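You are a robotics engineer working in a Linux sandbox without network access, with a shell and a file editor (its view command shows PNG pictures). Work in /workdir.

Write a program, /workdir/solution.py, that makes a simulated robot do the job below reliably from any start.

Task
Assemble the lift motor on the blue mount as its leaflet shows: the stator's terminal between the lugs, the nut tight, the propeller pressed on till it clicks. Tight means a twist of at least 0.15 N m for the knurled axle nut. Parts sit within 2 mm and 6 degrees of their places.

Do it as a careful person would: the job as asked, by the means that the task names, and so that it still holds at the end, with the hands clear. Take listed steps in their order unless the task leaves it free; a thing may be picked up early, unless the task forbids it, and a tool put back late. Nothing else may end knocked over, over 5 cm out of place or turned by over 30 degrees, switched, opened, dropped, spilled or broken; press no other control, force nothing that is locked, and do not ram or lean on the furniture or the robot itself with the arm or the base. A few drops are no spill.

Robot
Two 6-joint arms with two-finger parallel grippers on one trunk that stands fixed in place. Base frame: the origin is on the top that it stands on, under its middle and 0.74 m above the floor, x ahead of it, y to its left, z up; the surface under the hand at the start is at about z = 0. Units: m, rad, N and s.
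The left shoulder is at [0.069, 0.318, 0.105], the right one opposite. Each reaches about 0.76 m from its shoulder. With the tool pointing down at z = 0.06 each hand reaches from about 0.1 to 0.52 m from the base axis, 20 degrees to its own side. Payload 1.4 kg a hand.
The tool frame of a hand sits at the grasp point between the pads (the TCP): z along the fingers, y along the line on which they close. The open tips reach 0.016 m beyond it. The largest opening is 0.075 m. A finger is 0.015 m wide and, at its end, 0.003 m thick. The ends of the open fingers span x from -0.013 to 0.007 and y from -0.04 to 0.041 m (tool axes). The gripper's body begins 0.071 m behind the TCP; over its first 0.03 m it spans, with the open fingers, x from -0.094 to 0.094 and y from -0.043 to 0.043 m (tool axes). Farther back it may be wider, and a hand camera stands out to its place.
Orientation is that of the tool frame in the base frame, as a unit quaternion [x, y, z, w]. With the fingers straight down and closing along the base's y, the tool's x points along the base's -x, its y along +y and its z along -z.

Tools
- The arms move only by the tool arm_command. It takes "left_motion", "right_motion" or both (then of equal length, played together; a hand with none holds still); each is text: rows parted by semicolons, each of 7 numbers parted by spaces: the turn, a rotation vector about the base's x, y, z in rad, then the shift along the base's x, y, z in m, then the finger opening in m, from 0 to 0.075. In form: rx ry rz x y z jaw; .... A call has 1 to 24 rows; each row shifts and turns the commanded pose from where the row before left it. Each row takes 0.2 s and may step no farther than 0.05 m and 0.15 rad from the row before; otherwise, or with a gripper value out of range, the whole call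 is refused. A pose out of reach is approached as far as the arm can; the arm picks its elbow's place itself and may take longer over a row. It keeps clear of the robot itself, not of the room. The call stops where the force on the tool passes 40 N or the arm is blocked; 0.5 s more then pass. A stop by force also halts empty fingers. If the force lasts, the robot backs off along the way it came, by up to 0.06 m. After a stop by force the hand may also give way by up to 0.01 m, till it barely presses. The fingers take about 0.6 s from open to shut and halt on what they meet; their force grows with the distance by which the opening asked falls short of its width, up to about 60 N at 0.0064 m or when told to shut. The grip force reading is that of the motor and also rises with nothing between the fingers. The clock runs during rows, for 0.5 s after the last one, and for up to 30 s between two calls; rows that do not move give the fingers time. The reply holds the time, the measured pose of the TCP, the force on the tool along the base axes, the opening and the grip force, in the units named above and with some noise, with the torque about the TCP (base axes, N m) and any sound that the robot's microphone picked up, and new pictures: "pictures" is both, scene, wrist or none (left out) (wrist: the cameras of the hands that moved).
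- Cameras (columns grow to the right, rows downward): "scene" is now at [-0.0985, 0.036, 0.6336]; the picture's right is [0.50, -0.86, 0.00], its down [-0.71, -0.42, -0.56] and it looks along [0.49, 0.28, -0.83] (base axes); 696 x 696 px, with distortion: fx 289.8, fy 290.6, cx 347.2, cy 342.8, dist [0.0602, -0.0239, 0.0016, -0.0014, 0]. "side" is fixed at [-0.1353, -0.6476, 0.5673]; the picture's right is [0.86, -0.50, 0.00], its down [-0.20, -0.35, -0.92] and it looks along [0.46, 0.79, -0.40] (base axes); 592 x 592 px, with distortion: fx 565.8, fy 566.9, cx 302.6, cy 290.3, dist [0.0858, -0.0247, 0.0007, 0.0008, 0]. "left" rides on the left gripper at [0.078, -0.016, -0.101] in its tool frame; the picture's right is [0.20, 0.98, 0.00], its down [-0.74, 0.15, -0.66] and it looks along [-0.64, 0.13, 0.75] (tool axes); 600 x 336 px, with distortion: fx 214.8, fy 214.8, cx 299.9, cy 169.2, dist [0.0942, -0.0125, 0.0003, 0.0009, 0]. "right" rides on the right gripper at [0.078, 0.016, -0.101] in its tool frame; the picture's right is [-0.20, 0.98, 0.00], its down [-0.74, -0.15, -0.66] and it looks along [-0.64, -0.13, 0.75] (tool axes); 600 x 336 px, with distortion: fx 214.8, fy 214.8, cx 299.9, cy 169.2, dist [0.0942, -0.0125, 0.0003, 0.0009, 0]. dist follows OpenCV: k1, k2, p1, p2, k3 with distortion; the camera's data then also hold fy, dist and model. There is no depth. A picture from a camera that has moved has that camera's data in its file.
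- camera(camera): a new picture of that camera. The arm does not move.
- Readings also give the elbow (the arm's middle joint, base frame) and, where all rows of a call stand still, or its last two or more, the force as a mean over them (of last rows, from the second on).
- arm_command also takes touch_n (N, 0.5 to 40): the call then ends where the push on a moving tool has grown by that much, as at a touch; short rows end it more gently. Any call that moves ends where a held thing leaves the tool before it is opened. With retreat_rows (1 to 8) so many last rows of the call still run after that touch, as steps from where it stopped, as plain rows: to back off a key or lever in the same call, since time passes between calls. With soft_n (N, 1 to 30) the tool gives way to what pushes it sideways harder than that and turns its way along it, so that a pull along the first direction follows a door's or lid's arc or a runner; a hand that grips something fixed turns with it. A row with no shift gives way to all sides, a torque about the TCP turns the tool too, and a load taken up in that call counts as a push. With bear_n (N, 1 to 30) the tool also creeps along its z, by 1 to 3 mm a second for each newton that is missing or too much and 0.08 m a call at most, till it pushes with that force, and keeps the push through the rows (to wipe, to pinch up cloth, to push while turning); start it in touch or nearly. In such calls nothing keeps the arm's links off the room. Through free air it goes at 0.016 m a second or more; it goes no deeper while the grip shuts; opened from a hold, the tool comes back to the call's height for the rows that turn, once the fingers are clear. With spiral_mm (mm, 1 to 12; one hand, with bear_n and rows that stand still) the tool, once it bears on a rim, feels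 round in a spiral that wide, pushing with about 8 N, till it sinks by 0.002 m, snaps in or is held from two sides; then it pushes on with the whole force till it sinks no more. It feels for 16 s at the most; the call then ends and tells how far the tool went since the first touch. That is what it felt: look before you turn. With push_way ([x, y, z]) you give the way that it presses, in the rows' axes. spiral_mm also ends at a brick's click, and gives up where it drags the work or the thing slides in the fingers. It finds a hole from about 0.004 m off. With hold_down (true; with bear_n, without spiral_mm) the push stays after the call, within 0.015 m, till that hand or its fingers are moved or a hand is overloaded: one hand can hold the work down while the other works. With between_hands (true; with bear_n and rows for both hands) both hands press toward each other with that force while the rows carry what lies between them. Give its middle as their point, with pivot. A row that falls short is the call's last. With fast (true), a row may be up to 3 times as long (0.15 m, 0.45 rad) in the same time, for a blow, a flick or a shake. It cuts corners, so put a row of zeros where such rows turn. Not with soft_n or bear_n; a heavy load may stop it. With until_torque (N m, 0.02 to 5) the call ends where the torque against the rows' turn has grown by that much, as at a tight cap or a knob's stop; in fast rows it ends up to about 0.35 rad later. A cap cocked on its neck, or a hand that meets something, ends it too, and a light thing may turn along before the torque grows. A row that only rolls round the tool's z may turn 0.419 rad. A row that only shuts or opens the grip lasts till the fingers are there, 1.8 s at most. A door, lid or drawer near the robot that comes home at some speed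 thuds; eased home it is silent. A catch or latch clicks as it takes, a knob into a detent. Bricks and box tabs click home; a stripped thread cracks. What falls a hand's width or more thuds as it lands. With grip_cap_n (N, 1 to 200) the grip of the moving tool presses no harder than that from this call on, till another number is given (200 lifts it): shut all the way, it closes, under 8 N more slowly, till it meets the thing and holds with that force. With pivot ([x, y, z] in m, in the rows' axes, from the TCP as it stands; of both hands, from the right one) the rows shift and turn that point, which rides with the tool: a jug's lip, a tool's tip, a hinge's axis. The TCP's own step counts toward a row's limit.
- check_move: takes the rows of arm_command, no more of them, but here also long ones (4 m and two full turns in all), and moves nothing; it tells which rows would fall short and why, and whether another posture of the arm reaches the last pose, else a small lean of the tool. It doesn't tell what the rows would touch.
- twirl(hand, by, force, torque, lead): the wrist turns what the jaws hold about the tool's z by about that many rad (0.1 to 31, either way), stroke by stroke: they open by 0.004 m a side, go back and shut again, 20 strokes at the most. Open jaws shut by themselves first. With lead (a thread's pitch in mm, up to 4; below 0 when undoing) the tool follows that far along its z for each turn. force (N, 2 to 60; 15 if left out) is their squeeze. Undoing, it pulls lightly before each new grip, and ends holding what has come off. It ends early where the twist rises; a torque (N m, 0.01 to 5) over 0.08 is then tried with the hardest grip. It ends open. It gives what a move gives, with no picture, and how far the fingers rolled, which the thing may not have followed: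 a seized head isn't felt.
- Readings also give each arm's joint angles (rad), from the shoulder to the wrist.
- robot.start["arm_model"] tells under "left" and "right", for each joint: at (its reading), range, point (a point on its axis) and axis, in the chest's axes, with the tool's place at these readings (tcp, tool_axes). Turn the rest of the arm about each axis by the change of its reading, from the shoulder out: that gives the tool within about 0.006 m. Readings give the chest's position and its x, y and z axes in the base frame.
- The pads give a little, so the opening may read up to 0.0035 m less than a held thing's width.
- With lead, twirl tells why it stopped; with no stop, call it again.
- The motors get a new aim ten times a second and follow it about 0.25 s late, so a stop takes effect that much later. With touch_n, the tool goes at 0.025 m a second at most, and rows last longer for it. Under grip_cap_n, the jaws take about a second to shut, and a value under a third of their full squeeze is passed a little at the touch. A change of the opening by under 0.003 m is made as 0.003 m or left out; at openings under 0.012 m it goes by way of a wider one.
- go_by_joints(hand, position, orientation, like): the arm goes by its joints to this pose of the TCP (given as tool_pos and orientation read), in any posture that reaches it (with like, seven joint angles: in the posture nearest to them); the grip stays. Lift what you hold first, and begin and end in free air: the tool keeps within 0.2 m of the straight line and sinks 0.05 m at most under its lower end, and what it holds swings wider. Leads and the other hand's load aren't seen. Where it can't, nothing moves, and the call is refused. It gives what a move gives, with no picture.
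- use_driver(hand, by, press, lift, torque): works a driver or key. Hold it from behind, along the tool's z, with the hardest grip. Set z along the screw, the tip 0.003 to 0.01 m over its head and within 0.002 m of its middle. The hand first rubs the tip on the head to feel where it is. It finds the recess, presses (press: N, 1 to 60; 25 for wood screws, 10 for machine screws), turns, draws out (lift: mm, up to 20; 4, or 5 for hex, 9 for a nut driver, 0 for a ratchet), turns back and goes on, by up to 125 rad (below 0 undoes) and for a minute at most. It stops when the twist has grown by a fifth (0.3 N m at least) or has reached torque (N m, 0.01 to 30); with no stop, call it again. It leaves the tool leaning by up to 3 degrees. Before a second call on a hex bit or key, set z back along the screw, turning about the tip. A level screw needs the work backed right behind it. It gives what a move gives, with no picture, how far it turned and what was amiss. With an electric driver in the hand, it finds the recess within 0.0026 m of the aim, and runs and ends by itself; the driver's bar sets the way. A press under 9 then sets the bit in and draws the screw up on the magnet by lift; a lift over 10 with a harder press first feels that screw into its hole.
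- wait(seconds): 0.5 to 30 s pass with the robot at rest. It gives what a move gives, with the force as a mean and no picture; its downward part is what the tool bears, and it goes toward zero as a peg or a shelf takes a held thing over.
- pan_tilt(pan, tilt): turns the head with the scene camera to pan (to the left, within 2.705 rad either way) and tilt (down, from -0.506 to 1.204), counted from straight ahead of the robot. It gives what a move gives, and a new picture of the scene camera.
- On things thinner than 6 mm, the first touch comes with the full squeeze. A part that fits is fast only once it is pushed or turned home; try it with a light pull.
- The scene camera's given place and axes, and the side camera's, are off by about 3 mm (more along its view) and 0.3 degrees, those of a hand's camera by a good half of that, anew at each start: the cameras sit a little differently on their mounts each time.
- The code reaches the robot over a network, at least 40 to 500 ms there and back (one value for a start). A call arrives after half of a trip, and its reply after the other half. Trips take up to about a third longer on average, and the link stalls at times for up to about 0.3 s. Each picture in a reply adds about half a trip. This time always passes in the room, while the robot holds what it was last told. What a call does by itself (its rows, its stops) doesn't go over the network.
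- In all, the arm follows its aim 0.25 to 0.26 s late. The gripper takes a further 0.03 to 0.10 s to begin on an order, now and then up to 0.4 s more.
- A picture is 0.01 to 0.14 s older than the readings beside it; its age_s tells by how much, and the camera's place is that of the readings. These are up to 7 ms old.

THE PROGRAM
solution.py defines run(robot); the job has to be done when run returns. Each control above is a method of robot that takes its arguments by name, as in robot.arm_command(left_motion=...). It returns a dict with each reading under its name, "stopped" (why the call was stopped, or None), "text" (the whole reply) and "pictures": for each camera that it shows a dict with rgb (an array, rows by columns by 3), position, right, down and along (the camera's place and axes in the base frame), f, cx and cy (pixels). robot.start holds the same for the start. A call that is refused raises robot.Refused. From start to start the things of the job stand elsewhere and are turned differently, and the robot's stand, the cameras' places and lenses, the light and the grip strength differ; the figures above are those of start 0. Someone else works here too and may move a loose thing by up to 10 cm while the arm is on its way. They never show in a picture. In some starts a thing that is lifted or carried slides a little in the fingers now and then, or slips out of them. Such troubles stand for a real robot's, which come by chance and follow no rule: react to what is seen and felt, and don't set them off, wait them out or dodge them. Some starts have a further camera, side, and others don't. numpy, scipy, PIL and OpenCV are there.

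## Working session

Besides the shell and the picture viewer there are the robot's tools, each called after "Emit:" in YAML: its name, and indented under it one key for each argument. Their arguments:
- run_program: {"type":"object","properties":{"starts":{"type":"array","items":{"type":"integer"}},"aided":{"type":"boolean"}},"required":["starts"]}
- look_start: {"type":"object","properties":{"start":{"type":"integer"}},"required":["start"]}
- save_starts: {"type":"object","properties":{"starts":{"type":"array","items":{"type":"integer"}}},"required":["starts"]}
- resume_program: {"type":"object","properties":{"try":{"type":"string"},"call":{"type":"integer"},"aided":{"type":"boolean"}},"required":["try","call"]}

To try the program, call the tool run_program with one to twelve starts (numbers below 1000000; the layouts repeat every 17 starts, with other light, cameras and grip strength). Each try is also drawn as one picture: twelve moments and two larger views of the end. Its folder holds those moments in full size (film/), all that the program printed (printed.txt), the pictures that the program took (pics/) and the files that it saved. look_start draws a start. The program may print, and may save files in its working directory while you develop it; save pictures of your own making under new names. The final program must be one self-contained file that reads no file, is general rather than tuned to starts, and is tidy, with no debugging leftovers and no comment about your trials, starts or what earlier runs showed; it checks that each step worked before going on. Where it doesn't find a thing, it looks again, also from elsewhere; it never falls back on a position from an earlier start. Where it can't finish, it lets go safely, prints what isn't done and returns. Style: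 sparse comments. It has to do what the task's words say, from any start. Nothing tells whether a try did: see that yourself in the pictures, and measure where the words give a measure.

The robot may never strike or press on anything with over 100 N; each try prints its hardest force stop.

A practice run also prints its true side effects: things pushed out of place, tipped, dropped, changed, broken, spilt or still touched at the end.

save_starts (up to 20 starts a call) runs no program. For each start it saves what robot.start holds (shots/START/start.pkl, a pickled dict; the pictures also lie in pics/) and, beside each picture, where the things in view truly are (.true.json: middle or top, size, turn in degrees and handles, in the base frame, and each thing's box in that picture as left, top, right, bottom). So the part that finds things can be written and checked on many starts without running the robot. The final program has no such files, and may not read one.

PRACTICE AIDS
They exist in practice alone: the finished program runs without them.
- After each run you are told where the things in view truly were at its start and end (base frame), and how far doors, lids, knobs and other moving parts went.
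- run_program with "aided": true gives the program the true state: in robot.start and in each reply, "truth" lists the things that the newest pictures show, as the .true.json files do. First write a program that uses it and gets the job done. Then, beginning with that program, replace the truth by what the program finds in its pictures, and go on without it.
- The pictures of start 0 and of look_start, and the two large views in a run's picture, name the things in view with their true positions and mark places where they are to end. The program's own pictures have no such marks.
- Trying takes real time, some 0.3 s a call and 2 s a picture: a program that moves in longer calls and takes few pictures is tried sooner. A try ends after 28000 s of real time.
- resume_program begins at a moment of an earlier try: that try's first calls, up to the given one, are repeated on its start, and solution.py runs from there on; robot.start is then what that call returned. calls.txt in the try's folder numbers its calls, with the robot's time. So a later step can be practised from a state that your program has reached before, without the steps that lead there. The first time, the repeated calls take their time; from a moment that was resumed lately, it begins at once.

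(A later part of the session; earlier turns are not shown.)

```bash
cd /workdir/dev && cat p8_job.py
```

```text
class Job:
    PARKED = {"left": 0.95, "right": -0.35}

    def __init__(self, robot):
        self.robot = robot
        self.arms = self.left, self.right = Arm(robot, "left"), Arm(robot, "right")
        reach = np.min([norm(BENCH - arm.base[:2], axis=-1) for arm in self.arms], 0)
        self.allowed = (reach > 0.08) & (reach < 0.56) & (BENCH[..., 0] > 0.03)
        self.arm, self.mount = self.left, None
        self.done, self.things, self.pegs = [], {}, []
        self.bench, self.before, self.fallen = np.full((*BENCH.shape[:2], 3), np.nan, np.float32), {}, set()
        self.held = self.taken = self.heading = self.last_seen = None
        self.felt = False
        self.tries, self.random = 0, np.random.default_rng(0)

    @property
    def step(self):
        return STEPS[len(self.done)]

    @property
    def stack_top(self):
        return max([Mount.TIP] + [step.top for step in self.done])

    @property
    def unsure(self):
        """Whether only a touch can tell how deep the held part sits in the fingers."""
        return self.step.shape is NUT and not self.felt

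    @property
    def clicked(self):
        return self.step.shape is PROPELLER and any(arm.sounds & {"snap", "click"} for arm in self.arms)

    # Moving

    def check_hold(self):
        if self.held and self.arm.gap < 2 * self.step.shape.radius - 0.007:
            self.last_seen, self.held = self.held.moved(*self.arm.pose()), None
            self.fallen.add(self.step.shape)
            raise Mishap("it slipped out of the fingers")

    def move(self, arm, p, R, **options):
        smooth = arm.move(p, R, **options)
        self.check_hold()
        if norm(arm.pose()[0] - p) > (0.03 if smooth else 0.012) and options.get("rest", 1):
            raise Mishap(f"something held up the {arm.side} arm")

    def foot(self):
        """The middle of the held part's underside, in tool axes."""
        return self.held.top - self.held.axis * self.step.shape.height

    def cruising_height(self, arm):
        if self.held and arm is self.arm:
            return self.stack_top + 0.016 + max(self.foot()[2], 0.014)
        return self.stack_top + 0.045

    def rise(self, arm):
        p, R = arm.pose()
        if p[2] < self.cruising_height(arm) - 0.007:
            self.move(arm, np.r_[p[:2], self.cruising_height(arm)], R, step=0.015)

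    def travel(self, arm, p, R):
        """Up, across and down."""
        height = self.cruising_height(arm)
        if norm((arm.pose()[0] - p)[:2]) > 0.02:
            self.rise(arm)
            if p[2] < height - 0.007:
                self.move(arm, np.r_[p[:2], height], R)
        self.move(arm, p, R, rest=2)

    def park(self, arm, angle=None):
        angle = self.PARKED[arm.side] if angle is None else angle
        if arm is self.left:
            # A wall stands to the left of the work.
            room = max(self.robot.start["left_tool_pos"][1], self.mount.centre[1] + 0.42 if self.mount else 0)
            angle = min(angle, np.arcsin(np.clip((room - arm.base[1]) / 0.27, 0, 1)))
        p = arm.base + flat(angle) * 0.27 + UP * 0.15
        if norm(arm.pose()[0] - p) > 0.03:
            self.travel(arm, p, attitude(angle, 0.08))

    def clear_away(self):
        for arm in self.arms:
            self.park(arm)

    def use(self, arm):
        self.park(self.right if arm is self.left else self.left)
        self.arm = arm
        if not arm.sightings:
            self.calibrate(arm)

    def planner(self, arm, target):
        obstacles = self.pegs + spot_neighbours(self.bench)
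        for shape in {step.shape for step in STEPS[len(self.done) + 1:]}:
            for place in self.things.get(shape, []):
                obstacles += footprint(shape, place)
        obstacles = [one for one in obstacles if norm(one[:2] - target.top[:2]) > 0.015]
        return Planner(arm, self.mount, self.done, obstacles, lambda: 0.4 * self.tries * self.random.random())

    # Looking

    def hide_stack(self, view):
        ring = flat(np.linspace(0, 6, 16))
        for step in self.done:
            rim = self.mount.centre + ring * (step.shape.radius + 0.002)
            view.hide(np.r_[rim + UP * step.seat, rim + UP * step.top])
        return view

    def scene(self):
        view = View(self.robot.camera(camera="scene")["pictures"]["scene"])
        cube = np.array([(x, y, z) for x in (-1, 1) for y in (-1, 1) for z in (-1, 1)]) * 0.028
        for arm in self.arms:
            p, R, axes, joints = arm.chain.links(arm.q)
            view.hide(p + hand_points(arm.gap) @ R.T)
            for one, other in zip(joints, joints[1:]):
                view.hide(np.r_[one + cube, other + cube])
            # The forearm rises from the elbow on a wide bracket.
            crest = np.cross(axes[2], joints[3] - joints[2]) * 0.25
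            elbow = joints[2] + 1.3 * cube
            view.hide(np.r_[elbow, elbow + crest * np.sign(crest[2]), joints[3] + cube])
        self.bench = bench_colours(self.hide_stack(view), self.bench)
        for step in STEPS[len(self.done) + 1:]:
            places = [place for score, place in spot(view, step.shape, self.allowed) if score > step.score]
            if places:
                self.things[step.shape] = places
        return view

    def overviews(self):
        """Pictures of the bench, each with less in the way or from somewhere else."""
        yield self.scene()
        self.clear_away()
        yield self.scene()
        self.park(self.left, -0.6)
        yield self.scene()
        self.park(self.left)
        for pan in (-0.2, 0.45):
            self.robot.pan_tilt(pan=pan, tilt=1.0)
            yield self.scene()
        for arm, angles in ((self.left, (0.9, 0.1, -0.7)), (self.right, (0.9, 0.2))):
            for angle in angles:
                self.park(self.right if arm is self.left else self.left)
                self.park(arm, angle)
                yield self.hide_stack(arm.look())

    def find_mount(self):
        best = 0.55
        for count, view in enumerate(self.overviews()):
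            score, mount = spot_mount(view, self.allowed)
            note("mount", score, mount and mount.centre, mount and mount.yaw)
            if score > best:
                best, self.mount = score, mount
            if best > 0.78 or self.mount and count > 1:
                offsets = BENCH - self.mount.centre[:2]
                self.allowed &= (norm(offsets, axis=-1) < 0.42) & (offsets[..., 0] < 0.19)
                return
        raise Trouble("the blue mount isn't in sight")

    def calibrate(self, arm):
        """Learn the arm's errors from views of the mount."""
        outward, views = arm.outward(self.mount.centre), []
        arm.jaw = OPEN
        for roll, pitch in ((0, 0.05), (1.2, 0.1), (-1.2, 0.1), (0, 0.3), (0.6, 0.15), (-0.6, 0.15)):
            p = self.mount.centre + flat(outward + roll) * 0.015 + UP * (self.stack_top + 0.052)
            self.travel(arm, p, attitude(outward + roll, pitch))
            views.append(arm.look())
            if len(views) < 4:
                continue
            seat_camera(arm, views)
            arm.sightings, arm.errors = [], np.zeros(12)
            for view in views:
                doubt = (0.005, 0.02) if arm.sightings else (0.015, 0.08)
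                if self.mount.track(arm.mask(view), *doubt):
                    arm.learn(view, self.mount.tip, view.weight)
            note("cal", arm.side, [v.support for v in views], arm.errors, arm.lens_shift)
            if len(arm.sightings) >= 4:
                return
        if len(arm.sightings) < 2:
            arm.sightings = []
            raise Mishap(f"the {arm.side} hand's camera doesn't make out the mount")

    def sight(self):
        """A hand view whose pose is measured against the mount."""
        view = self.arm.look()
        if not (self.mount.track(view, 0.004, 0.015) or self.mount.track(self.arm.mask(view), 0.01, 0.05)):
            raise Mishap("the mount isn't in sight")
        return view

    def by_reach(self, point):
        able = [arm for arm in self.arms if norm(self.mount.centre - arm.base) < 0.53]
        if not able:
            raise Trouble("the mount is out of reach")
        return sorted(able, key=lambda arm: norm(point - arm.base))

    def hover(self, guess, rolls):
        """A hand view of a place from a safe height, or None if it is out of reach."""
        arm = self.by_reach(guess.top)[0]
        pose = self.planner(arm, guess).vantage(guess.top, self.stack_top + 0.045, rolls)
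        if pose is None:
            return None
        self.use(arm)
        arm.jaw = OPEN
        self.travel(arm, *pose)
        return self.hide_stack(arm.look())

    def rolled(self, view):
        """Two more views of the same place, with the wrist rolled either way."""
        for roll in (0.8, -0.8):
            q = np.r_[view.q[:5], np.clip(view.q[5] + roll, -1.9, 1.9)]
            self.arm.follow(np.linspace(self.arm.q, q, 13)[1:], rest=2)
            yield self.hide_stack(self.arm.look())

    def inspect(self, guess):
        """Look for the part round a place. After a fall it can lie at any height, so the guess itself comes first."""
        step = self.step
        for rolls in (ROLLS[::2], np.array([1.0, 1.4]), np.array([-1.0, -1.4])):
            view = self.hover(guess, rolls)
            if view is None:
                continue
            near = self.allowed & (norm(BENCH - guess.top[:2], axis=-1) < 0.16)
            places = [(1, guess)] * (step.shape in self.fallen) + spot(view, step.shape, near)[:3]
            for score, place in places:
                found, share = step.shape.locate(view, place, 0.006, 12)
                note("inspect", score, share, found.top, found.way, true(step.shape, found))
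                if score > step.score - 0.1 and share > step.share * 0.8:
                    break
            else:
                # A glint can spoil one view of it.
                if places and places[0][0] > step.score - 0.12:
                    continue
                return None
            if step.shape is NUT:
                return self.triangulate(view, found)
            if step.shape is not STATOR or found.way is not None:
                return found
            guess = found
        return None

    def triangulate(self, view, found):
        """The nut's outline hardly tells its distance: cross several lines of sight."""
        lines = [(view.t, found.top)]
        for other in self.rolled(view):
            seen, share = NUT.locate(other, found, 0.003, 14)
            if share > self.step.share * 0.8:
                lines.append((other.t, seen.top))
        if len(lines) < 2:
            return None
        across = [np.eye(3) - np.outer(top - eye, top - eye) / norm(top - eye) ** 2 for eye, top in lines]
        top = np.linalg.solve(sum(across), sum(part @ eye for part, (eye, _) in zip(across, lines)))
        note("tri", len(lines), top)
        return Place(top) if norm(top - found.top) < 0.022 else None

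    def changes(self):
        return novelty(self.before[self.step.shape], self.bench, self.step.shape) * self.allowed

    def guesses(self, untried):
        """Where the part may be: the likely places of each overview, and the doubtful ones last."""
        step, doubtful, last = self.step, [], self.last_seen
        if step.shape in self.fallen:
            self.clear_away()
        elif last:
            yield last
        for view in self.overviews():
            if step.shape in self.fallen:
                changes = spot_changes(self.changes(), last.top if last else self.mount.centre)
                yield from itertools.islice(filter(untried, changes), 2)
                yield from [last] if last else []
            for score, place in spot(view, step.shape, self.allowed):
                if score > step.score:
                    yield place
                elif score > step.score - 0.14:
                    doubtful.append((score, place))
        yield from [place for _, place in sorted(doubtful, key=lambda pair: -pair[0])[:8]]

    def find(self):
        def untried(place):
            return all(norm(place.top[:2] - other[:2]) > 0.02 for other in tried)

        tried = spot_neighbours(self.bench)
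        for guess in filter(untried, self.guesses(untried)):
            tried.append(guess.top)
            if self.step.shape in self.fallen:
                guess = self.stand_up(guess)
            found = guess and self.inspect(guess)
            if found:
                return found
        raise Mishap("it isn't in sight")

    def over_axle(self, place):
        return norm((place.top - self.mount.centre)[:2]) < 0.006

    def on_axle(self, view, guess):
        """The part as it sits on the axle, or None."""
        shape, best = self.step.shape, (None, self.step.share * 0.6)
        if self.step.top < Mount.TIP:
            rim = self.mount.centre + flat(np.linspace(0, 6, 12)) * 0.0045
            view.hide(np.r_[rim + UP * self.step.top, rim + UP * Mount.TIP])
        for rise in (0, 0.008, 0.018):
            top = self.mount.centre + UP * (guess.top[2] + rise)
            found, share = shape.fit(view, Place(top, UP, guess.way), [0.0003, 0.0003, 0.005], 0.01, 4)
            note("axle", share, found.top - self.mount.centre, found.way, true(shape, found))
            if share > best[1] + 0.1 * bool(best[0]) and norm((found.top - top)[:2]) < 0.002:
                best = (found, share)
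        return best[0]

    def measure(self, guess, reach):
        """The part under the open hand, and the TCP as the same picture has it."""
        step, shape, arm = self.step, self.step.shape, self.arm
        if self.over_axle(guess):
            view = self.sight()
            found = self.on_axle(view, guess)
            if found is None:
                raise Mishap("it isn't on the axle")
            return found, arm.tool(view)[0]
        view = arm.look()
        found, share = shape.locate(view, guess, 0.0003 if shape is NUT else 0.008, reach)
        note("measure", share, found.top, found.axis[:2], found.way, true(shape, found))
        if share < step.share:
            raise Mishap("it isn't where it was")
        return found, arm.pose(view.q)[0]

    def regard(self, view):
        """Bring the held part's place in the fingers up to date."""
        self.check_hold()
        shape, (p, R) = self.step.shape, self.arm.tool(view)
        guess, fits = self.held.moved(p, R), []
        spreads = ([0.002, 0.001, 0.0001 if self.felt else 0.0007], [0.005, 0.002, 0.005])
        if shape.plain:
            spreads = ([0.001, 0.0002 if shape is SPACER else 0.001, 0.0001], [0.001, 0.0005, 0.005])
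        for spread, tilt, reach in zip(spreads, (0.01 if shape.plain else 0.02, 0.15), (3, 14)):
            fits.append(shape.fit(view, guess, R @ np.diag(spread) ** 2 @ R.T, tilt, reach))
        slid = fits[1][1] > fits[0][1] + 0.2 and norm(fits[1][0].top - fits[0][0].top) > 0.0015
        note(" held", fits[0][1], fits[0][0].within(p, R).top, fits[0][0].within(p, R).axis[:2], fits[1][1], fits[1][0].within(p, R).top, "SLID" * int(slid))
< truncated lines 333-452 >
...5
            arc = arm.levers(self.foot_point())[:, 1]
            miss += fine * (arc / arc[2] - UP) * (foot[2] + miss[2] - self.step.entry)
            askew = norm(rotvec(self.upright() @ arm.pose()[1].T) * [1, 1, 1.7 * (self.held.way is not None)])
            if fine and askew > 0.06 and count < 3 or norm(miss[:2]) > 0.006 or abs(miss[2]) > 0.01:
                self.carry(foot + miss - error, step=0.01)
            elif norm(miss) > slack * (1 + count / 10):
                arm.nudge(self.foot_point(), miss)
            else:
                return error
        raise Mishap("it doesn't come to rest over the axle")

    def sink(self, level, depth):
        """Lower the held part by the shoulder alone to `depth` below `level`. Tells whether it stands on something."""
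        arm = self.arm
        start, heights = arm.q, [self.foot_point()[2]]
        for target in level - np.arange(0.003, depth + 0.012, 0.004):
            goal, lever = arm.q.copy(), arm.levers(self.foot_point())[2, 1]
            drop = max(heights[0] - target + lever * (goal[1] - start[1]), 0.001)
            goal[1] -= drop / lever
            arm.follow(np.linspace(arm.q, goal, 3 if heights[1:] else 3 + int(drop / 0.005))[1:], free=False)
            note(" enter", self.foot_point() - self.mount.centre - UP * level, arm.reading("ft_force") / 1000)
            heights.append(self.foot_point()[2])
            if not level - depth < heights[-1] < target + 0.009:
                break
        return abs(heights[-1] - heights[-2]) < 0.002

    def enter(self, error):
        """Lower the part onto its guide. Tells whether that took it."""
        step, arm, start = self.step, self.arm, self.arm.q
        enough = 0.012 if self.unsure else min(0.011 if step.shape.plain else 0.006, 0.7 * (step.entry - step.release))
        stands = self.sink(step.entry - error[2], enough)
        depth = step.entry - self.gauge()[0][2]
        if depth > enough * 0.7 and not self.unsure:
            return True
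        if stands and (step.entry == Mount.TIP or self.tries):
            # It stands on the axle's end, which tells how far from the camera it really is.
            ray = self.held.top - arm.lens_t - arm.lens_shift
            self.held.top += ray * (depth - 0.0007) / (arm.pose()[1] @ ray)[2]
            self.felt = True
        arm.follow([start], rest=2, free=False)
        return False

    def place(self):
        step, arm = self.step, self.arm
        R, clear = self.upright(), self.stack_top + 0.016
        self.travel(arm, self.mount.centre + UP * clear - R @ self.foot(), R)
        error = self.gauge()[1]
        for count in range(5):
            if self.unsure:
                self.enter(self.aim(step.entry + 0.013, 0.0015, aside=0.0055))
            elif not count and step.entry < self.stack_top:
                error = self.aim(clear, 0.003)
            if not count:
                self.carry(UP * (step.entry + 0.0075) - error, step=0.008)
            error = self.aim(step.entry + 0.007, 0.0007)
            if not self.unsure and self.enter(error):
                break
        else:
            self.felt = False
            raise Mishap("it doesn't go onto the axle")
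        for extra in (0, 0.005, 0.01):
            if self.foot_point()[2] + error[2] < step.release + 0.002:
                break
            self.carry(UP * (step.release - extra) - error, step=0.006, free=False)
            note(" lower", self.foot_point() + error - self.mount.centre, arm.reading("ft_force") / 1000)
        if step.shape is PROPELLER:
            self.click()
        self.let_go()

    def click(self):
        arm = self.arm
        for force in (14, 20, 26, 32, 32):
            arm.press(self.foot_point(), force)
            note(" press", self.foot_point() - self.mount.centre, arm.reading("ft_force") / 1000, arm.sounds)
            if force > 20 and not self.clicked:
                # The click can also come as the push eases.
                arm.relax()
            self.check_hold()
            if self.clicked:
                return
        raise Mishap("it doesn't click")

    def release(self):
        arm, opening = self.arm, 2 * self.step.shape.radius + 0.014
        arm.relax()
        for _ in range(3):
            arm.grip(opening)
            if arm.gap > opening - 0.005:
                return
            # The fingers press on something round them: ease off, or it would hold the hand, and open higher up.
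            arm.grip(arm.gap - 0.003)
            p, R = arm.pose()
            arm.move(p + UP * 0.01, R, rest=2, free=False)
        raise Mishap("the fingers don't open")

    def let_go(self):
        self.last_seen, self.held = self.held.moved(*self.arm.pose()), None
        self.release()
        p, R = self.arm.pose()
        self.move(self.arm, np.r_[p[:2], max(self.stack_top, self.last_seen.top[2]) + 0.04], R, step=0.012)

    def put_back(self):
        """Set the held part down where it was taken, or beside its peg."""
        taken, self.heading = self.taken
        foot = taken.top - UP * self.step.shape.height
        if self.step.shape in (BEARING, SPACER):
            foot += flat(bearing_of(self.mount.centre - foot)) * 0.025
        R = attitude(self.heading, 0)
        R = tilted(R @ self.held.axis).T @ R
        self.travel(self.arm, foot + UP * 0.008 - R @ self.foot(), R)
        self.sink(foot[2], 0.02)
        self.let_go()

    def turn_over(self, middle, axis, way):
        """Take a part that has tipped over, turn it toward upright and set it down. Returns roughly where."""
        step, arm = self.step, self.arm
        self.scene()
        plan = self.planner(arm, Place(middle)).overturn(step, middle, axis, way, free_room(self.bench))
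        if plan is None:
            raise Mishap("it lies out of reach")
        (p, R), (spot, turned) = plan
        arm.jaw = step.opening - 0.011 * (step.shape is PROPELLER)
        self.travel(arm, p - R[:, 2] * 0.015 + UP * 0.022, R)
        # The arm's errors are different when the hand leans far.
        view = arm.look()
        score, seen, _ = match_pose([view], step.shape, middle, [axis], 0.018)
        if score > 0.7 * step.likeness:
            ray = (middle - view.t) / norm(middle - view.t)
            p = p + np.cross(ray, np.cross(seen - middle, ray))
        note("again", score, p - plan[0][0])
        arm.move(p, R, step=0.008, rest=2, free=False)
        note("reach", arm.pose()[0] - p, (arm.look(), true(step.shape, Place(middle)))[1], middle)
        arm.relax()
        arm.grip(0)
        note("grip", arm.gap)
        if arm.gap < 1.4 * step.shape.radius:
            raise Mishap("the fingers didn't close on it")
        self.move(arm, p + UP * 0.025, R, step=0.008, rest=0)
        height = self.cruising_height(arm) + max(step.shape.radius - 0.015, 0)
        self.move(arm, np.r_[p[:2], height], attitude(heading_of(R), 0.1))
        self.move(arm, np.r_[spot[:2], height], attitude(heading_of(turned), 0))
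        self.move(arm, spot + UP * 0.035, turned)
        self.last_seen = Place(spot)
        note("carried", arm.gap, (arm.look(), true(step.shape, Place(spot)))[1])
        if arm.gap < step.shape.radius:
            raise Mishap("it slipped out of the fingers")
        arm.move(spot - UP * 0.007, turned, step=0.006, rest=2, free=False)
        note("down", arm.pose()[0] - spot, arm.reading("ft_force") / 1000)
        self.release()
        self.move(arm, spot + UP * 0.045, turned, step=0.012)
        return self.last_seen

    def stand_up(self, guess):
        """Look at a part that may have tipped over, and turn it till it stands. Returns where, or None."""
        shape = self.step.shape
        change = self.changes()[norm(BENCH - guess.top[:2], axis=-1) < 0.02].max(initial=0)
        note("new", float(change), guess.top)
        for _ in range(7):
            view = self.hover(guess, ROLLS[3:-3:2])
            if view is None:
                return None
            views, on_mount = [view, *self.rolled(view)], norm((guess.top - self.mount.centre)[:2]) < 0.06
            poses = [how_it_lies(views, shape, np.r_[guess.top[:2], z]) for z in (0.016, 0.04)[:1 + on_mount]]
            score, middle, axis, way = max(poses, key=lambda pose: pose[0])
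            note("lies", score, middle, np.degrees(np.arccos(np.clip(axis[2], -1, 1))), np.degrees(bearing_of(axis)), true(shape, Place(middle)))
            if score < self.step.likeness or self.over_axle(Place(middle)) and middle[2] < self.step.seat:
                return None
            if shape in REVERSIBLE and axis[2] < 0:
                axis = -axis
            moved, guess = norm((middle - guess.top)[:2]), Place(middle + UP * shape.height / 2, UP, way)
            if moved < 0.024:
                if axis[2] > 0.96:
                    return guess
                if change < (0.1 if shape.radius < 0.015 else 0.03):
                    # What was there before the fall is something else.
                    return None
                guess = self.turn_over(middle, axis, way)
        raise Mishap("it doesn't stay upright")

    def resists(self):
        """Whether the held nut stands a steady twist. The arm's own friction can end a stroke too."""
        for _ in range(3):
            p, R = self.arm.pose()
            self.arm.move(p, rot(-0.08 * UP) @ R, twist=0.025, rest=3, free=False)
            note(" twist", self.arm.reading("moment")[2], rotvec(self.arm.pose()[1] @ R.T)[2])
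            if self.arm.reading("moment")[2] < 0.24:
                return False
        return True

    def tighten(self, nut):
        """Screw the nut down stroke by stroke."""
        step, arm, swing = self.step, self.by_reach(nut.top)[0], 1.1
        self.use(arm)
        R = attitude(arm.outward(nut.top) + swing, 0)
        nut = self.straddle(nut, R)[0]
        for _ in range(36):
            low = nut.top[2] < step.top + 0.003
            arm.grip(0)
            if not self.grips():
                raise Mishap("the fingers didn't close on it")
            p, turned = arm.pose()
            easy = arm.move(p - UP * 0.0005, rot(-2 * swing * UP) @ turned, twist=0.04 if low else 0.13, free=False,
                            until_torque=0.22)
            note("stroke", nut.top - self.mount.centre, arm.q[5], arm.reading("moment")[2], arm.reading("ft_force") / 1000, easy)
            tight = low and not easy and self.resists()
            self.release()
            if tight:
                return self.rise(arm)
            self.move(arm, p, R, rest=2)
            nut = self.settle(nut, R, 0, 0.003)[0]
        raise Mishap("it doesn't come tight")

    def examine(self):
        """The part on the axle, or None if it isn't there."""
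        step, seen = self.step, self.last_seen
        if not seen or norm((seen.top - self.mount.centre)[:2]) > 0.012:
            return None
        arm, found, sighted = self.arm, None, False
        above = self.mount.centre + UP * max(self.cruising_height(arm), step.top + 0.04)
        for count, roll in enumerate((0, 0, 0.8, -0.8)):
            if count or norm((arm.pose()[0] - above)[:2]) > 0.02:
                heading = arm.outward(above) + roll
                self.travel(arm, above - flat(arm.outward(above)) * 0.01 * count, attitude(heading, 0.1))
            with suppress(Mishap):
                found, sighted = self.on_axle(self.sight(), Place(UP * step.top, UP, seen.way)) or found, True
            # The spacer's plain outline can seem too high from one side.
            if found and (step.shape is not SPACER or found.top[2] < step.top + 0.003):
                break
        if not sighted:
            raise Mishap("the mount isn't in sight")
        return found

    def fit(self):
        """Work on the present step, from wherever it was left, until the part is seen in its place."""
        step = self.step
        if self.held and self.tries % 3 == 2:
            self.put_back()
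        for _ in range(3):
            if not self.held:
                found = self.examine()
                if found and step.shape is NUT and found.top[2] < step.release + NUT.height + 0.002:
                    return self.tighten(found)
                if found and (self.clicked if step.shape is PROPELLER else found.top[2] < step.top + 0.003):
                    if found.way is None or abs(self.misturn(found.way)) < 0.08:
                        return
                self.take(found or self.find())
                if self.clicked:
                    self.carry(self.foot_point() - self.mount.centre, free=False)
                    self.let_go()
                    continue
                self.lift()
            self.place()
        raise Mishap("it doesn't sit in its place")

    def recover(self):
        self.arm.relax()
        with suppress(Mishap):
            self.check_hold()
        if self.held and self.clicked:
            self.let_go()
        if not self.held and self.arm.gap < self.step.opening - 0.004:
            self.arm.grip(self.step.opening)
        self.rise(self.arm)

    def assemble(self):
        self.find_mount()
        with suppress(Mishap):
            self.clear_away()
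        self.scene()
        for arm in self.by_reach(self.mount.centre):
            with suppress(Mishap):
                self.use(arm)
        for step in STEPS:
            self.last_seen, self.left.sounds, self.right.sounds = None, set(), set()
            self.before.setdefault(step.shape, self.bench)
            for self.tries in range(10):
                try:
                    note("==", step.shape.name, self.tries)
                    if self.tries > 1:
                        self.fallen.add(step.shape)
                    if self.tries:
                        self.recover()
                    self.fit()
                    break
                except Mishap as mishap:
                    note("MISHAP", mishap)
                    reason = mishap
            else:
                raise Trouble(f"{step.shape.name}: {reason}")
            self.done.append(step)

    def withdraw(self):
        """Leave the hands empty and clear of the work."""
        with suppress(Mishap, self.robot.Refused):
            if self.held:
                self.put_back()
        for arm in self.arms:
            with suppress(Mishap, self.robot.Refused):
                if self.held and arm is self.arm:
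                    self.let_go()
                self.park(arm)


def run(robot):
    robot = Spy(robot)  # debug
    job = Job(robot)
    JOB[:] = [job]  # debug
    try:
        job.assemble()
        print("The lift motor is assembled.")
    except (Trouble, Mishap, robot.Refused) as trouble:
        print(f"Not done: {', '.join(step.shape.name for step in STEPS[len(job.done):])} ({trouble}).")
    finally:  # debug
        dump(robot)  # debug
    job.withdraw()
```

```bash
cd /workdir/dev && sed -n 330,456p p8_job.py
```

```text
            fits.append(shape.fit(view, guess, R @ np.diag(spread) ** 2 @ R.T, tilt, reach))
        slid = fits[1][1] > fits[0][1] + 0.2 and norm(fits[1][0].top - fits[0][0].top) > 0.0015
        note(" held", fits[0][1], fits[0][0].within(p, R).top, fits[0][0].within(p, R).axis[:2], fits[1][1], fits[1][0].within(p, R).top, "SLID" * int(slid))
        found, share = fits[int(slid)]
        if share > 0.15:
            self.held = found.within(p, R)
            self.felt &= not slid
        if shape is BEARING:
            self.arm.middle = self.held.top[1]

    # Handling

    def settle(self, found, R, lift, slack, reach=8):
        """Set the open fingers `lift` above their hold on the part. Returns its place, the TCP and the miss."""
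        step, arm, miss = self.step, self.arm, UP
        for count in range(8):
            found, p = self.measure(found, 8 if count else reach)
            self.last_seen = found
            last, miss, ease = miss, step.grasp(found, R) + found.axis * lift - p, min(count, 5)
            note(" miss", miss)
            low, high = (-0.008, 0.008) if lift else (-0.002 - step.depth * ease / 20, 0.002 + ease / 3000)
            if norm(miss[:2]) < slack * (1 + ease / 4) and low < miss[2] < high:
                return found, p, miss
            if norm(miss - last) < 0.3 * norm(last) and miss[2] < 0.001 and not self.over_axle(found):
                # The fingertips stand on something.
                if miss[2] < -0.006:
                    break
                arm.nudge(arm.pose()[0], miss * [1, 1, 0] + UP * 0.004)
            elif norm(miss) > 0.007:
                self.move(arm, arm.pose()[0] + miss, R, step=0.01, rest=2)
            else:
                arm.nudge(arm.pose()[0], miss)
        self.pegs += [[*(p + R @ finger[0])[:2], 0.003, p[2] - 0.008] for finger in fingers(arm.gap)]
        raise Mishap("the fingers don't get round it")

    def straddle(self, guess, R):
        """Bring the open fingers down round the part. Returns its place, also in tool axes."""
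        step, arm = self.step, self.arm
        arm.jaw, lift = step.opening, step.depth + 0.012
        self.travel(arm, step.grasp(guess, R) + guess.axis * lift, R)
        found, _, miss = self.settle(guess, R, lift, 0.003, 18)
        R = tilted(found.axis) @ tilted(guess.axis).T @ R
        self.move(arm, arm.pose()[0] + miss - found.axis * lift, R, step=0.01, rest=2)
        found, p, _ = self.settle(found, R, 0, 0.0015)
        return found, found.within(p, arm.pose()[1])

    def grips(self):
        return abs(self.arm.gap - 2 * self.step.shape.radius + 0.0015) < 0.0027

    def take(self, found):
        step, shape = self.step, self.step.shape
        self.last_seen = found
        for arm in self.by_reach(found.top):
            plan = self.planner(arm, found).transfer(step, found)
            if plan:
                break
        else:
            raise Mishap("neither hand reaches it")
        self.use(arm)
        R, self.heading = plan
        found, held = self.straddle(found, R)
        arm.grip(0)
        note("grip", arm.gap)
        if not self.grips():
            raise Mishap("the fingers didn't close on it")
        held.top[1] = arm.middle
        self.held, self.felt = held, self.over_axle(found)
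        if not self.over_axle(found):
            self.taken = found, heading_of(R)
        if shape in (BEARING, SPACER):
            self.pegs.append([*found.top[:2], 0.007, 0.024])
        self.regard(arm.look())

    def lift(self):
        arm, found = self.arm, self.last_seen
        if self.step.shape in (BEARING, SPACER):
            # Pulled straight off its peg, it can take the light board along.
            arm.twist_off(0.012)
        p, R = arm.pose()
        if self.step.shape is PROPELLER and not self.over_axle(found):
            # A blade may lie under the mount's flange.
            offset = (found.top - self.mount.centre) * [1, 1, 0]
            away = offset - found.way * np.clip(offset @ found.way, -0.14, 0.14)
            if norm(away) < 0.06:
                p = p + UP * 0.006
                self.move(arm, p, R, step=0.004)
                p = p + away * (0.068 / norm(away) - 1)
                self.move(arm, p, R, step=0.01)
        self.move(arm, p + UP * 0.02, R, step=0.007, rest=0)

    def upright(self):
        """The tool's axes that hold the part upright and turned as the leaflet shows."""
        R = attitude(self.heading, 0)
        R = tilted(R @ self.held.axis).T @ R
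        return R if self.held.way is None else rot(UP * self.misturn(R @ self.held.way)) @ R

    def misturn(self, way):
        return wrap(self.mount.yaw + np.pi - bearing_of(way), np.pi if self.step.shape is PROPELLER else 2 * np.pi)

    def gauge(self):
        """The held part's foot from the mount's middle, and how far the arm's own figure for it is off."""
        view = self.sight()
        self.regard(view)
        p, R = self.arm.tool(view)
        foot = p + R @ self.foot()
        note(" foot", view.support, foot - self.mount.centre, (R @ self.held.axis)[:2], true(self.step.shape, Place(foot)))
        return foot - self.mount.centre, foot - self.foot_point()

    def foot_point(self):
        p, R = self.arm.pose()
        return p + R @ self.foot()

    def carry(self, foot, **options):
        R = self.upright()
        self.move(self.arm, self.mount.centre + foot - R @ self.foot(), R, rest=2, **options)

    def aim(self, height, slack, aside=0.0):
        """Bring the held part over the axle, allowing for the arc on which the shoulder will lower it."""
        arm, fine = self.arm, slack < 0.001
        for count in range(9):
            foot, error = self.gauge()
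            miss = UP * height + flat(arm.outward(self.mount.centre) + np.pi / 2) * aside - foot
            miss[2] *= not -0.0055 < miss[2] < 0.0045
            arc = arm.levers(self.foot_point())[:, 1]
            miss += fine * (arc / arc[2] - UP) * (foot[2] + miss[2] - self.step.entry)
            askew = norm(rotvec(self.upright() @ arm.pose()[1].T) * [1, 1, 1.7 * (self.held.way is not None)])
            if fine and askew > 0.06 and count < 3 or norm(miss[:2]) > 0.006 or abs(miss[2]) > 0.01:
```

```bash
cd /workdir/dev && cat p5_part.py p6_spot.py; cat lib.py; cat /tmp/go.sh; cat e20.py; cat e15.py; cat rv.py
```

```text
class Place:
    """Where a part is: the middle of its top, its axis, and the way its terminal or blades point."""

    def __init__(self, top, axis=UP, way=None):
        self.top, self.axis, self.way = top, axis, way

    def moved(self, p, R):
        return Place(p + R @ self.top, R @ self.axis, None if self.way is None else R @ self.way)

    def within(self, p, R):
        return self.moved(-R.T @ p, R.T)


def around(axis, angles):
    """Directions square to a nearly upright axis, by their bearings."""
    return flat(angles) @ tilted(axis).T


class Shape:
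    """A turned part, known by the circles on which a colour ends.

    A circle is (colour, radius, depth below the top, +1 if the colour lies inside it or -1,
    and the arc that shows, in degrees from the side that faces the camera).
    tilt: how far it may lean where it lies. plain: its outline is too weak to tell its distance.
    """

    def __init__(self, name, radius, height, contrast, circles, tilt=0.01, plain=False):
        self.name, self.radius, self.height, self.contrast, self.circles = name, radius, height, contrast, circles
        self.tilt, self.plain = tilt, plain

    def edges(self, eye, top, axis):
        near = np.cross(np.cross(axis, eye - top), axis)
        near /= norm(near)
        for colour, radius, depth, sign, (first, last) in self.circles:
            angles = np.radians(np.linspace(first, last, max(3, int((last - first) * (radius + 0.004) * 7))))
            angles = np.r_[angles, -angles]
            ways = np.outer(np.cos(angles), near) + np.outer(np.sin(angles), np.cross(axis, near))
            yield colour, ways * radius - axis * depth, np.cross(axis, ways), ways * sign

    def align(self, view, top, axis, reach):
        """The place, across the line of sight, where the circles match best."""
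        shifts = np.stack(np.meshgrid(*[np.arange(-reach, reach + 1)] * 2), -1).reshape(-1, 1, 2)
        score, count = 0, 0
        for colour, points, tangents, outwards in self.edges(view.t, top, axis):
            uv, across = normals(view, top + points[::2], tangents[::2], outwards[::2])
            fall = contrast(tint(view, colour), uv - 1.5 * across + shifts, uv + 1.5 * across + shifts)
            score, count = score + np.arcsinh(fall / self.contrast).sum(1), count + len(uv)
        ray = view.rays(view.project(top) + shifts[score.argmax()])[0]
        return view.t + ray * ((top - view.t) @ axis) / (ray @ axis)

    def direction(self, view, top, axis, guess):
        return None

    def fit(self, view, guess, spread, tilt, reach):
        """The part's place and the share of its circles seen, from a guess good to `spread` and `tilt`."""
        top, axis = guess.top, guess.axis
        sides = np.linalg.svd(axis[None])[2][1:]
        scale = np.linalg.cholesky(spread) if np.ndim(spread) == 2 else np.diag(spread)
        x = np.r_[np.linalg.solve(scale, self.align(view, top, axis, reach) - top), 0, 0, 0]
        for reach in (3, 2, 1.5):
            turn, rows, count = rot(x[3:5] @ sides), [], 0
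            for colour, points, tangents, outwards in self.edges(view.t, top + scale @ x[:3], turn @ axis):
                uv, across = normals(view, top + scale @ x[:3] + points, tangents, outwards)
                found, fall = seek_edges(tint(view, colour), uv, across, reach)
                shown = view.shows(uv)
                rows.append(np.c_[points @ turn, found, across][shown & (fall > self.contrast / 2)])
                count += shown.sum()
            rows = np.concatenate(rows)

            def residuals(x):
                uv = view.project(top + scale @ x[:3] + rows[:, :3] @ rot(x[3:5] @ sides).T)
                return ((uv - rows[:, 3:5]) * rows[:, 5:]).sum(1) + x[5]

            x, _, r = refine(residuals, x, np.zeros(6), [1, 1, 1, tilt, tilt, 0.2], reach / 2.5)
        view.debug = (rows, r, x)
        top, axis = top + scale @ x[:3], rot(x[3:5] @ sides) @ axis
        angle = self.direction(view, top, axis, None if guess.way is None else bearing_of(tilted(axis).T @ guess.way))
        place = Place(top, axis, None if angle is None else around(axis, angle))
        return place, (np.abs(r) < 0.6).sum() / max(count, 12)

    def locate(self, view, guess, rise, reach):
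        """Like fit, for a part that lies loose and whose height is good to `rise`."""
        return self.fit(view, guess, [0.01, 0.01, rise], self.tilt, reach)


class Nut(Shape):
    RING = flat(np.linspace(0, 6, 12))

    def fit(self, view, guess, spread, tilt, reach):
        """The bell's hub has much the same outline, but a red rim."""
        found, share = super().fit(view, guess, spread, tilt, reach)
        rim = view.project(found.top + self.RING * 0.0105)
        return found, share * np.mean(sample(tint(view, "red") - 0.5 * tint(view, "light"), rim) < 0.05)

    def locate(self, view, guess, rise, reach):
        """Its steel can be as grey as what it lies on, so its dark bore counts too."""
        found, share = super().locate(view, guess, rise, reach)
        bore, top = (sample(tint(view, "light"), view.project(found.top + self.RING * r)) for r in (0.0015, 0.008))
        return found, share + 0.5 * (0.6 - bore.mean() / (np.percentile(top, 20) + 1e-3))


class Stator(Shape):
    ANGLES = np.radians(np.arange(0, 360, 2))

    def terminal(self, view, top, axis):
        """Roughly which way the terminal points, or None if it doesn't show."""
        points = around(axis, self.ANGLES)[:, None] * np.linspace(0.031, 0.038, 4)[:, None] - axis * 0.020
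        sight = view.t - top - points
        rises = np.linspace(0, 0.020, 6)[:, None, None, None]
        passes = norm(np.cross(points + sight * rises / (sight @ axis)[..., None], axis), axis=-1).min(0)
        uv = view.project(top + points)
        orange = sample(tint(view, "yellow"), uv) > 0.25 * sample(tint(view, "light"), uv) + 0.08
        share = (orange & (passes > 0.027) & view.shows(uv)).mean(1)
        window = uniform_filter1d(share, 11, mode="wrap")
        if window.max() < 0.4:
            return None
        offsets = wrap(self.ANGLES - self.ANGLES[window.argmax()])
        return self.ANGLES[window.argmax()] + np.average(offsets, weights=share * (np.abs(offsets) < 0.3))

    def direction(self, view, top, axis, guess):
        """The bearing of the tooth that carries the terminal."""
        seen = self.terminal(view, top, axis)
        guess = guess if seen is None else seen
        if guess is None:
            return None
        points = around(axis, self.ANGLES)[:, None] * np.array([[0.022], [0.0232]]) - axis * 0.0018
        copper = sample(tint(view, "red"), view.project(top + points)).mean(1)
        copper -= uniform_filter1d(copper, 15, mode="wrap")
        facing = np.maximum(np.cos(self.ANGLES - bearing_of(view.t - top)), 0) ** 2
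        return guess + wrap(np.angle((copper * facing) @ np.exp(12j * self.ANGLES)) / 12 - guess, np.pi / 6)


class Propeller(Shape):
    """Known by the dark outline of its spinner."""
    DEPTHS = np.r_[0.022 * np.linspace(0.1, 1, 30) ** 2, np.linspace(0.024, 0.034, 6)]
    RADII = 0.0186 * (1 - (1 - np.minimum(DEPTHS / 0.022, 1)) ** 2) ** 0.6
    PROFILE = np.array([RADII, DEPTHS, np.arctan(np.gradient(RADII, DEPTHS))])

    def edges(self, eye, top, axis):
        yield from super().edges(eye, top, axis)
        near = np.cross(np.cross(axis, eye - top), axis)
        radius, depth, slope = self.PROFILE
        cosine = (radius - np.tan(slope) * ((eye - top) @ axis + depth)) / norm(near)
        keep = np.tile(np.abs(cosine) < 1, 2)
        angles = np.outer([1, -1], np.arccos(np.clip(cosine, -1, 1))).ravel()[keep, None]
        radius, depth, slope = np.tile(self.PROFILE, 2)[:, keep, None]
        ways = (np.cos(angles) * near + np.sin(angles) * np.cross(axis, near)) / norm(near)
        points, outwards = ways * radius - axis * depth, ways * np.cos(slope) + axis * np.sin(slope)
        yield "dark", points, np.cross(outwards, top + points - eye), outwards

    def direction(self, view, top, axis, guess):
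        """The bearing of the blades."""
        angles = guess + np.radians(np.arange(-30, 30.1, 0.5))
        along, across = np.meshgrid(np.outer([1, -1], np.linspace(0.045, 0.125, 12)), np.linspace(-1, 1, 9))
        across = across * np.interp(np.abs(along), [0.045, 0.07, 0.13], [0.017, 0.018, 0.008])
        points = (around(axis, angles)[:, None] * along.reshape(-1, 1)
                  + around(axis, angles + np.pi / 2)[:, None] * across.reshape(-1, 1))
        uv = view.project(top - axis * 0.028 + points)
        shown = view.shows(uv)
        dark = (shown * sample(tint(view, "dark"), uv)).sum(1) - 0.9 * 10
        dark /= shown.sum(1) + 10
        if np.ptp(dark) < 0.1:
            return guess
        return np.average(angles, weights=np.maximum(dark - dark.max() + 0.2 * np.ptp(dark), 0))


WHOLE = (5, 175)
BEARING = Shape("bearing", 0.011, 0.007, 0.12, [("red", 0.00928, 0, 1, WHOLE), ("red", 0.00583, 0.00018, -1, WHOLE)])
SPACER = Shape("spacer", 0.007, 0.010, 0.10, [("brass", 0.00665, 0, 1, (95, 175)), ("brass", 0.0064, 0.01, 1, (5, 80)),
                                              ("brass", 0.00645, 0.005, 1, (84, 90))], plain=True)
STATOR = Stator("stator", 0.025, 0.022, 0.12, [("green", 0.02014, 0.0009, 1, WHOLE), ("light", 0.0174, 0, -1, WHOLE)])
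BELL = Shape("bell", 0.029, 0.028, 0.12, [("red", 0.02926, 0.005, 1, (100, 175)), ("red", 0.02914, 0.0089, 1, (5, 75)),
                                          ("red", 0.0089, 0, -1, WHOLE)], tilt=0.12)
NUT = Nut("nut", 0.013, 0.019, 0.16, [("any", 0.00385, 0, -1, WHOLE), ("any", 0.0124, 0, 1, WHOLE),
                                      ("any", 0.0124, 0.0135, 1, (5, 70))], plain=True)
PROPELLER = Propeller("propeller", 0.019, 0.040, 0.14, [("dark", 0.0187, 0.040, 1, (5, 75))])


CELL = 0.002
BENCH = np.stack(np.meshgrid(np.arange(-0.04, 0.66, CELL), np.arange(-0.52, 0.76, CELL), indexing="ij"), -1)
# For each part: the height at which it is sought, radii in mm, and the features' levels at those radii.
LOOKS = {
    "bearing": (0.024, [0, 7, 10, 14], {"red": [0.15, 0.35, 0.2, 0], "yellow": [0, 0.02, 0.02, 0]}),
    "spacer": (0.024, [0, 7, 11], {"red": [0.1, 0.07, 0], "yellow": [0.25, 0.2, 0]}),
    "stator": (0.028, [0, 15, 19, 23, 30], {"red": [-0.06, -0.14, 0, 0.17, 0], "yellow": [0.03, 0.14, 0.17, 0.16, 0]}),
    "bell": (0.023, [0, 8, 23, 34], {"red": [0.65, 0.95, 0.95, 0], "yellow": [-0.06, -0.11, -0.11, 0]}),
    "nut": (0.026, [0, 2, 4, 7, 12], {"pit": [0.8, 0.62, 0.15, -0.15, 0], "red": [0] * 5, "yellow": [0] * 5}),
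}


def overhead(view, height):
    """Colour features on a level plane, as if seen from above. Bare bench and board read zero."""
    if height not in view.cache:
        uv = view.project(np.dstack([BENCH, np.full(BENCH.shape[:2], height)]))
        shown = view.shows(uv).astype(np.float32)
        tint(view, "light")
        r, g, b = np.moveaxis(cv2.remap(view.cache["rgb"], uv.astype(np.float32), None, cv2.INTER_LINEAR), 2, 0)
        level = (r + g + b) / 3
        coarse = np.clip(np.where(shown, level, 1) * 100, 0, 255).astype(np.uint8)[::2, ::2]
        ground = cv2.resize(cv2.medianBlur(coarse, 25), level.shape[::-1]) / np.float32(100) + 0.1
        logs = np.log(level + 0.15)
        features = {"red": (r - g) / (level + 0.2), "yellow": (g - b) / (level + 0.2),
                    "dark": np.clip(1.6 - 2 * (level + 0.1) / ground, 0, 0.7), "pit": blur(logs, 2) - logs,
                    "hole": cv2.erode(logs, np.uint8(np.abs(np.hypot(*patch(0.01)) - 0.0075) < 0.001)) - logs}
        view.cache[height] = {name: image * shown for name, image in features.items()}
    return view.cache[height]


def match(features, template, window, floor=0.15):
    """How much each place looks like the template, from 0 to 1."""
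    def spread(image, kernel):
        return cv2.filter2D(image, -1, kernel.astype(np.float32), borderType=cv2.BORDER_CONSTANT)

    power = sum((image ** 2).sum() for image in template.values())
    product = sum(spread(features[name], image) for name, image in template.items())
    energy = np.maximum(spread(sum(features[name] ** 2 for name in template), window), 0)
    return product / np.sqrt((energy + floor * power) * power)


def patch(radius):
    """Forward and leftward distances on a square of cells."""
    n = int(radius / CELL)
    return np.mgrid[-n:n + 1, -n:n + 1] * CELL


def peaks(score, least, count=4):
    rows, columns = np.nonzero((score > least) & (score == cv2.dilate(score, np.ones((13, 13)))))
    return sorted(zip(score[rows, columns], rows, columns), reverse=True)[:count]


def spot_round(view, shape, allowed):
    radii = np.hypot(*patch(shape.radius + 0.014))
    height, marks, levels = LOOKS[shape.name]
    template = {name: np.interp(radii * 1000, marks, level) for name, level in levels.items()}
    score = match(overhead(view, height), template, radii < shape.radius + 0.014) * allowed
    if shape is NUT:
        score *= np.clip(0.5 + cv2.dilate(overhead(view, height)["hole"], np.ones((3, 3))), 0, 1)
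    return [(s, Place(np.r_[BENCH[i, j], height])) for s, i, j in peaks(score, 0.4)]


def spot_propeller(view, allowed):
    dark = {"dark": cv2.resize(overhead(view, 0.012)["dark"], None, fx=0.5, fy=0.5, interpolation=cv2.INTER_AREA)}
    x, y = patch(0.08) * 2
    angles, scores = np.radians(np.arange(0, 180, 5)), []
    for angle in angles:
        along, across = np.abs(x * np.cos(angle) + y * np.sin(angle)), np.abs(y * np.cos(angle) - x * np.sin(angle))
        width = np.interp(along, [0, 0.012, 0.022, 0.05, 0.08, 0.14], [0.02, 0.018, 0.009, 0.016, 0.014, 0.004])
        body = 0.6 * np.clip((width - across) / 0.006 + 0.5, 0, 1) * (along < 0.14)
        scores.append(match(dark, {"dark": body}, (across < 0.036) & (along < 0.16)))
    score = np.max(scores, 0) * allowed[::2, ::2]
    best = angles[np.argmax(scores, 0)]
    return [(s, Place(np.r_[BENCH[2 * i, 2 * j] + CELL / 2, 0.04], UP, flat(best[i, j])))
            for s, i, j in peaks(score, 0.4)]


def spot(view, shape, allowed):
    """Places that look like the part, best first, each with its score."""
    found = spot_propeller(view, allowed) if shape is PROPELLER else spot_round(view, shape, allowed)
    if shape in (BEARING, SPACER):
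        # The stator's windings and terminal have their colours.
        stators = [place.top for score, place in spot_round(view, STATOR, allowed) if score > 0.6]
        found = [(score - 0.15 * any(norm(place.top - top) < 0.048 for top in stators), place)
                 for score, place in found]
    return sorted(found, key=lambda pair: -pair[0])


def spot_mount(view, allowed):
    """The best match of the blue plate, as (score, mount)."""
    features = overhead(view, 0.005)
    blue = {"blue": np.clip(-features["red"] - features["yellow"], 0, 0.8) * (features["red"] < 0)}
    x, y = patch(0.09)
    best = (0, None)
    for yaw in np.radians(np.arange(-44, 46, 2)):
        reach = np.maximum(np.abs(x * np.cos(yaw) + y * np.sin(yaw)), np.abs(y * np.cos(yaw) - x * np.sin(yaw)))
        plate = np.clip((Mount.HALF - reach) / CELL + 0.5, 0, 1) * (np.hypot(x, y) > 0.04)
        score = match(blue, {"blue": 0.8 * plate}, (reach < 0.065) & (np.hypot(x, y) > 0.04)) * allowed
        if score.max() > best[0]:
            best = (score.max(), Mount(BENCH.reshape(-1, 2)[score.argmax()], yaw))
    return best
import pickle,sys,time
exec(''.join(open('/workdir/dev/'+f).read() for f in sorted(__import__('os').listdir('/workdir/dev')) if f.startswith('p') and f[1].isdigit()))
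from mont import sheet,crop
np.set_printoptions(precision=3, suppress=True, linewidth=190)
def load(run): return pickle.load(open(f'/workdir/runs/{run}/log.pkl','rb'))
class Fake:
    def __init__(s,start): s.start=start
def views(L,tags=None,cams=('left','right')):
    arms={s:Arm(Fake(L[0]['r']),s) for s in ('left','right')}; out=[]
    for i,e in enumerate(L):
        if 'left_joint angles' in e['r']:
            for a in arms.values(): a.read(e['r'])
        if e.get('cam') in cams and (tags is None or any(e['tag'].startswith(t) for t in tags)):
            v=View(e['r']['pictures'][e['cam']]); v.side=e['cam']; v.tag=e['tag']; v.i=i; v.e=e
            if v.side in arms:
                A=arms[v.side]; tR=v.R@A.lens_R.T; v.q=A.chain.solve(v.t-tR@A.lens_t,tR,A.q); v.gap=A.gap; v.A=A; cal=e.get('cal')
            if v.side in arms:
                if cal: A.errors,A.lens_shift=cal
                A.mask(v)
            out.append(v)
    return arms,out
def draw(v,pts,c=None,s=(90,90),k=2,cols=((255,255,0),(255,0,255),(0,255,0),(255,128,0))):
    c=np.array((300,120) if c is None else c,float); I=np.ascontiguousarray(crop(v.rgb,c,s,k))
    for P,col in zip(pts,cols):
        for u in np.reshape(P,(-1,2)):
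            w=(c-u+np.array(s))*k-0.5
            if np.abs(w).max()<5000: cv2.circle(I,(int(w[0]*16),int(w[1]*16)),10,col,-1,cv2.LINE_AA,4)
    return I
#!/bin/sh
# go.sh exp "settings"
cd /workdir/dev; printf "\n$2\n" > /tmp/set.py; ./mk.sh rv.py $1 /tmp/set.py
def run(robot):
    robot = Spy(robot); job = revive(robot, RUN, CALL); arm = job.arm
    job.let_go()
    print([(e['tag'][:30], e['r']['right_finger_gap'], e['r']['right_tool_pos'][2]) for e in LOG])
    found = job.examine()
    print(found and found.top)
    dump(robot)
def run(robot):
    global how_it_lies
    robot = Spy(robot); job = Job(robot); JOB[:] = [job]; res = []; real = how_it_lies
    try:
        job.find_mount()
        for arm in job.by_reach(job.mount.centre): job.use(arm)
        for k in WHICH:
            step = STEPS[k]; job.done = STEPS[:k]; job.last_seen = None; job.tries = 0
            job.before.setdefault(step.shape, job.bench)
            note('==', step.shape.name, 'flip')
            try:
                found = job.find(); job.fallen.add(step.shape); job.last_seen = found; count = [0]
                def fake(*a):
                    s, m, axis, way = real(*a); count[0] += 1
                    return (s, m, UP, way) if count[0] > 3 or axis[2] < -0.6 else (s, m, -axis, way)
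                how_it_lies = fake
                job.stand_up(found)
            except Mishap as m: note('MISHAP', m); job.recover()
            how_it_lies = real; n0 = len(LOG)
            for job.tries in range(6):
                note('==', step.shape.name, job.tries)
                try:
                    if job.tries: job.recover()
                    job.take(job.find()); job.lift(); job.put_back(); break
                except Mishap as m: note('MISHAP', m)
            else:
                res.append((step.shape.name[:4], 'FAIL')); job.recover(); continue
            res.append((step.shape.name[:4], job.tries, sum('overturn' in l and int(l.split()[0]) > n0 for l in OUT), len(LOG) - n0))
    finally:
        dump(robot); print(res)
WHICH = (6, 5, 1)


def revive(robot, run, call):
    L = pickle.load(open(f'/workdir/runs/{run}/log.pkl', 'rb'))
    now = robot.start; robot.start = L[0]['r']
    job = Job(robot); JOB[:] = [job]; e = L[min(call + 1, len(L) - 1)]; st = e['state']
    pl = lambda p: p and Place(*p)
    for arm, a in zip(job.arms, st['arms']):
        last = [x for x in L[:call + 1] if 'left_joint angles' in x['r']][-1]['r']
        arm.read(now if 'left_joint angles' in now else last); arm.command = arm.q; arm.jaw = OPEN
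        for k, v in a.items(): setattr(arm, k, v)
        for x in L[:call + 1]:
            if x.get('side') == arm.side:
                arm.command = np.array(x['r'][arm.side + '_joint angles'])[arm.chain.used] if x['r']['stopped'] else x['cmd'][-1]
                arm.jaw = float(x['kw'][arm.side + '_motion'].split()[-1])
    job.mount = Mount(*e['mount']); job.done = STEPS[:e['done']]
    job.arm = job.left if st['arm'] == 'left' else job.right
    job.pegs, job.held, job.last_seen, job.heading = st['pegs'], pl(st['held']), pl(st['last_seen']), st['heading']
    job.felt = st.get('felt', False)
    job.taken = st['taken'] and (pl(st['taken'][0]), st['taken'][1])
    return job
```

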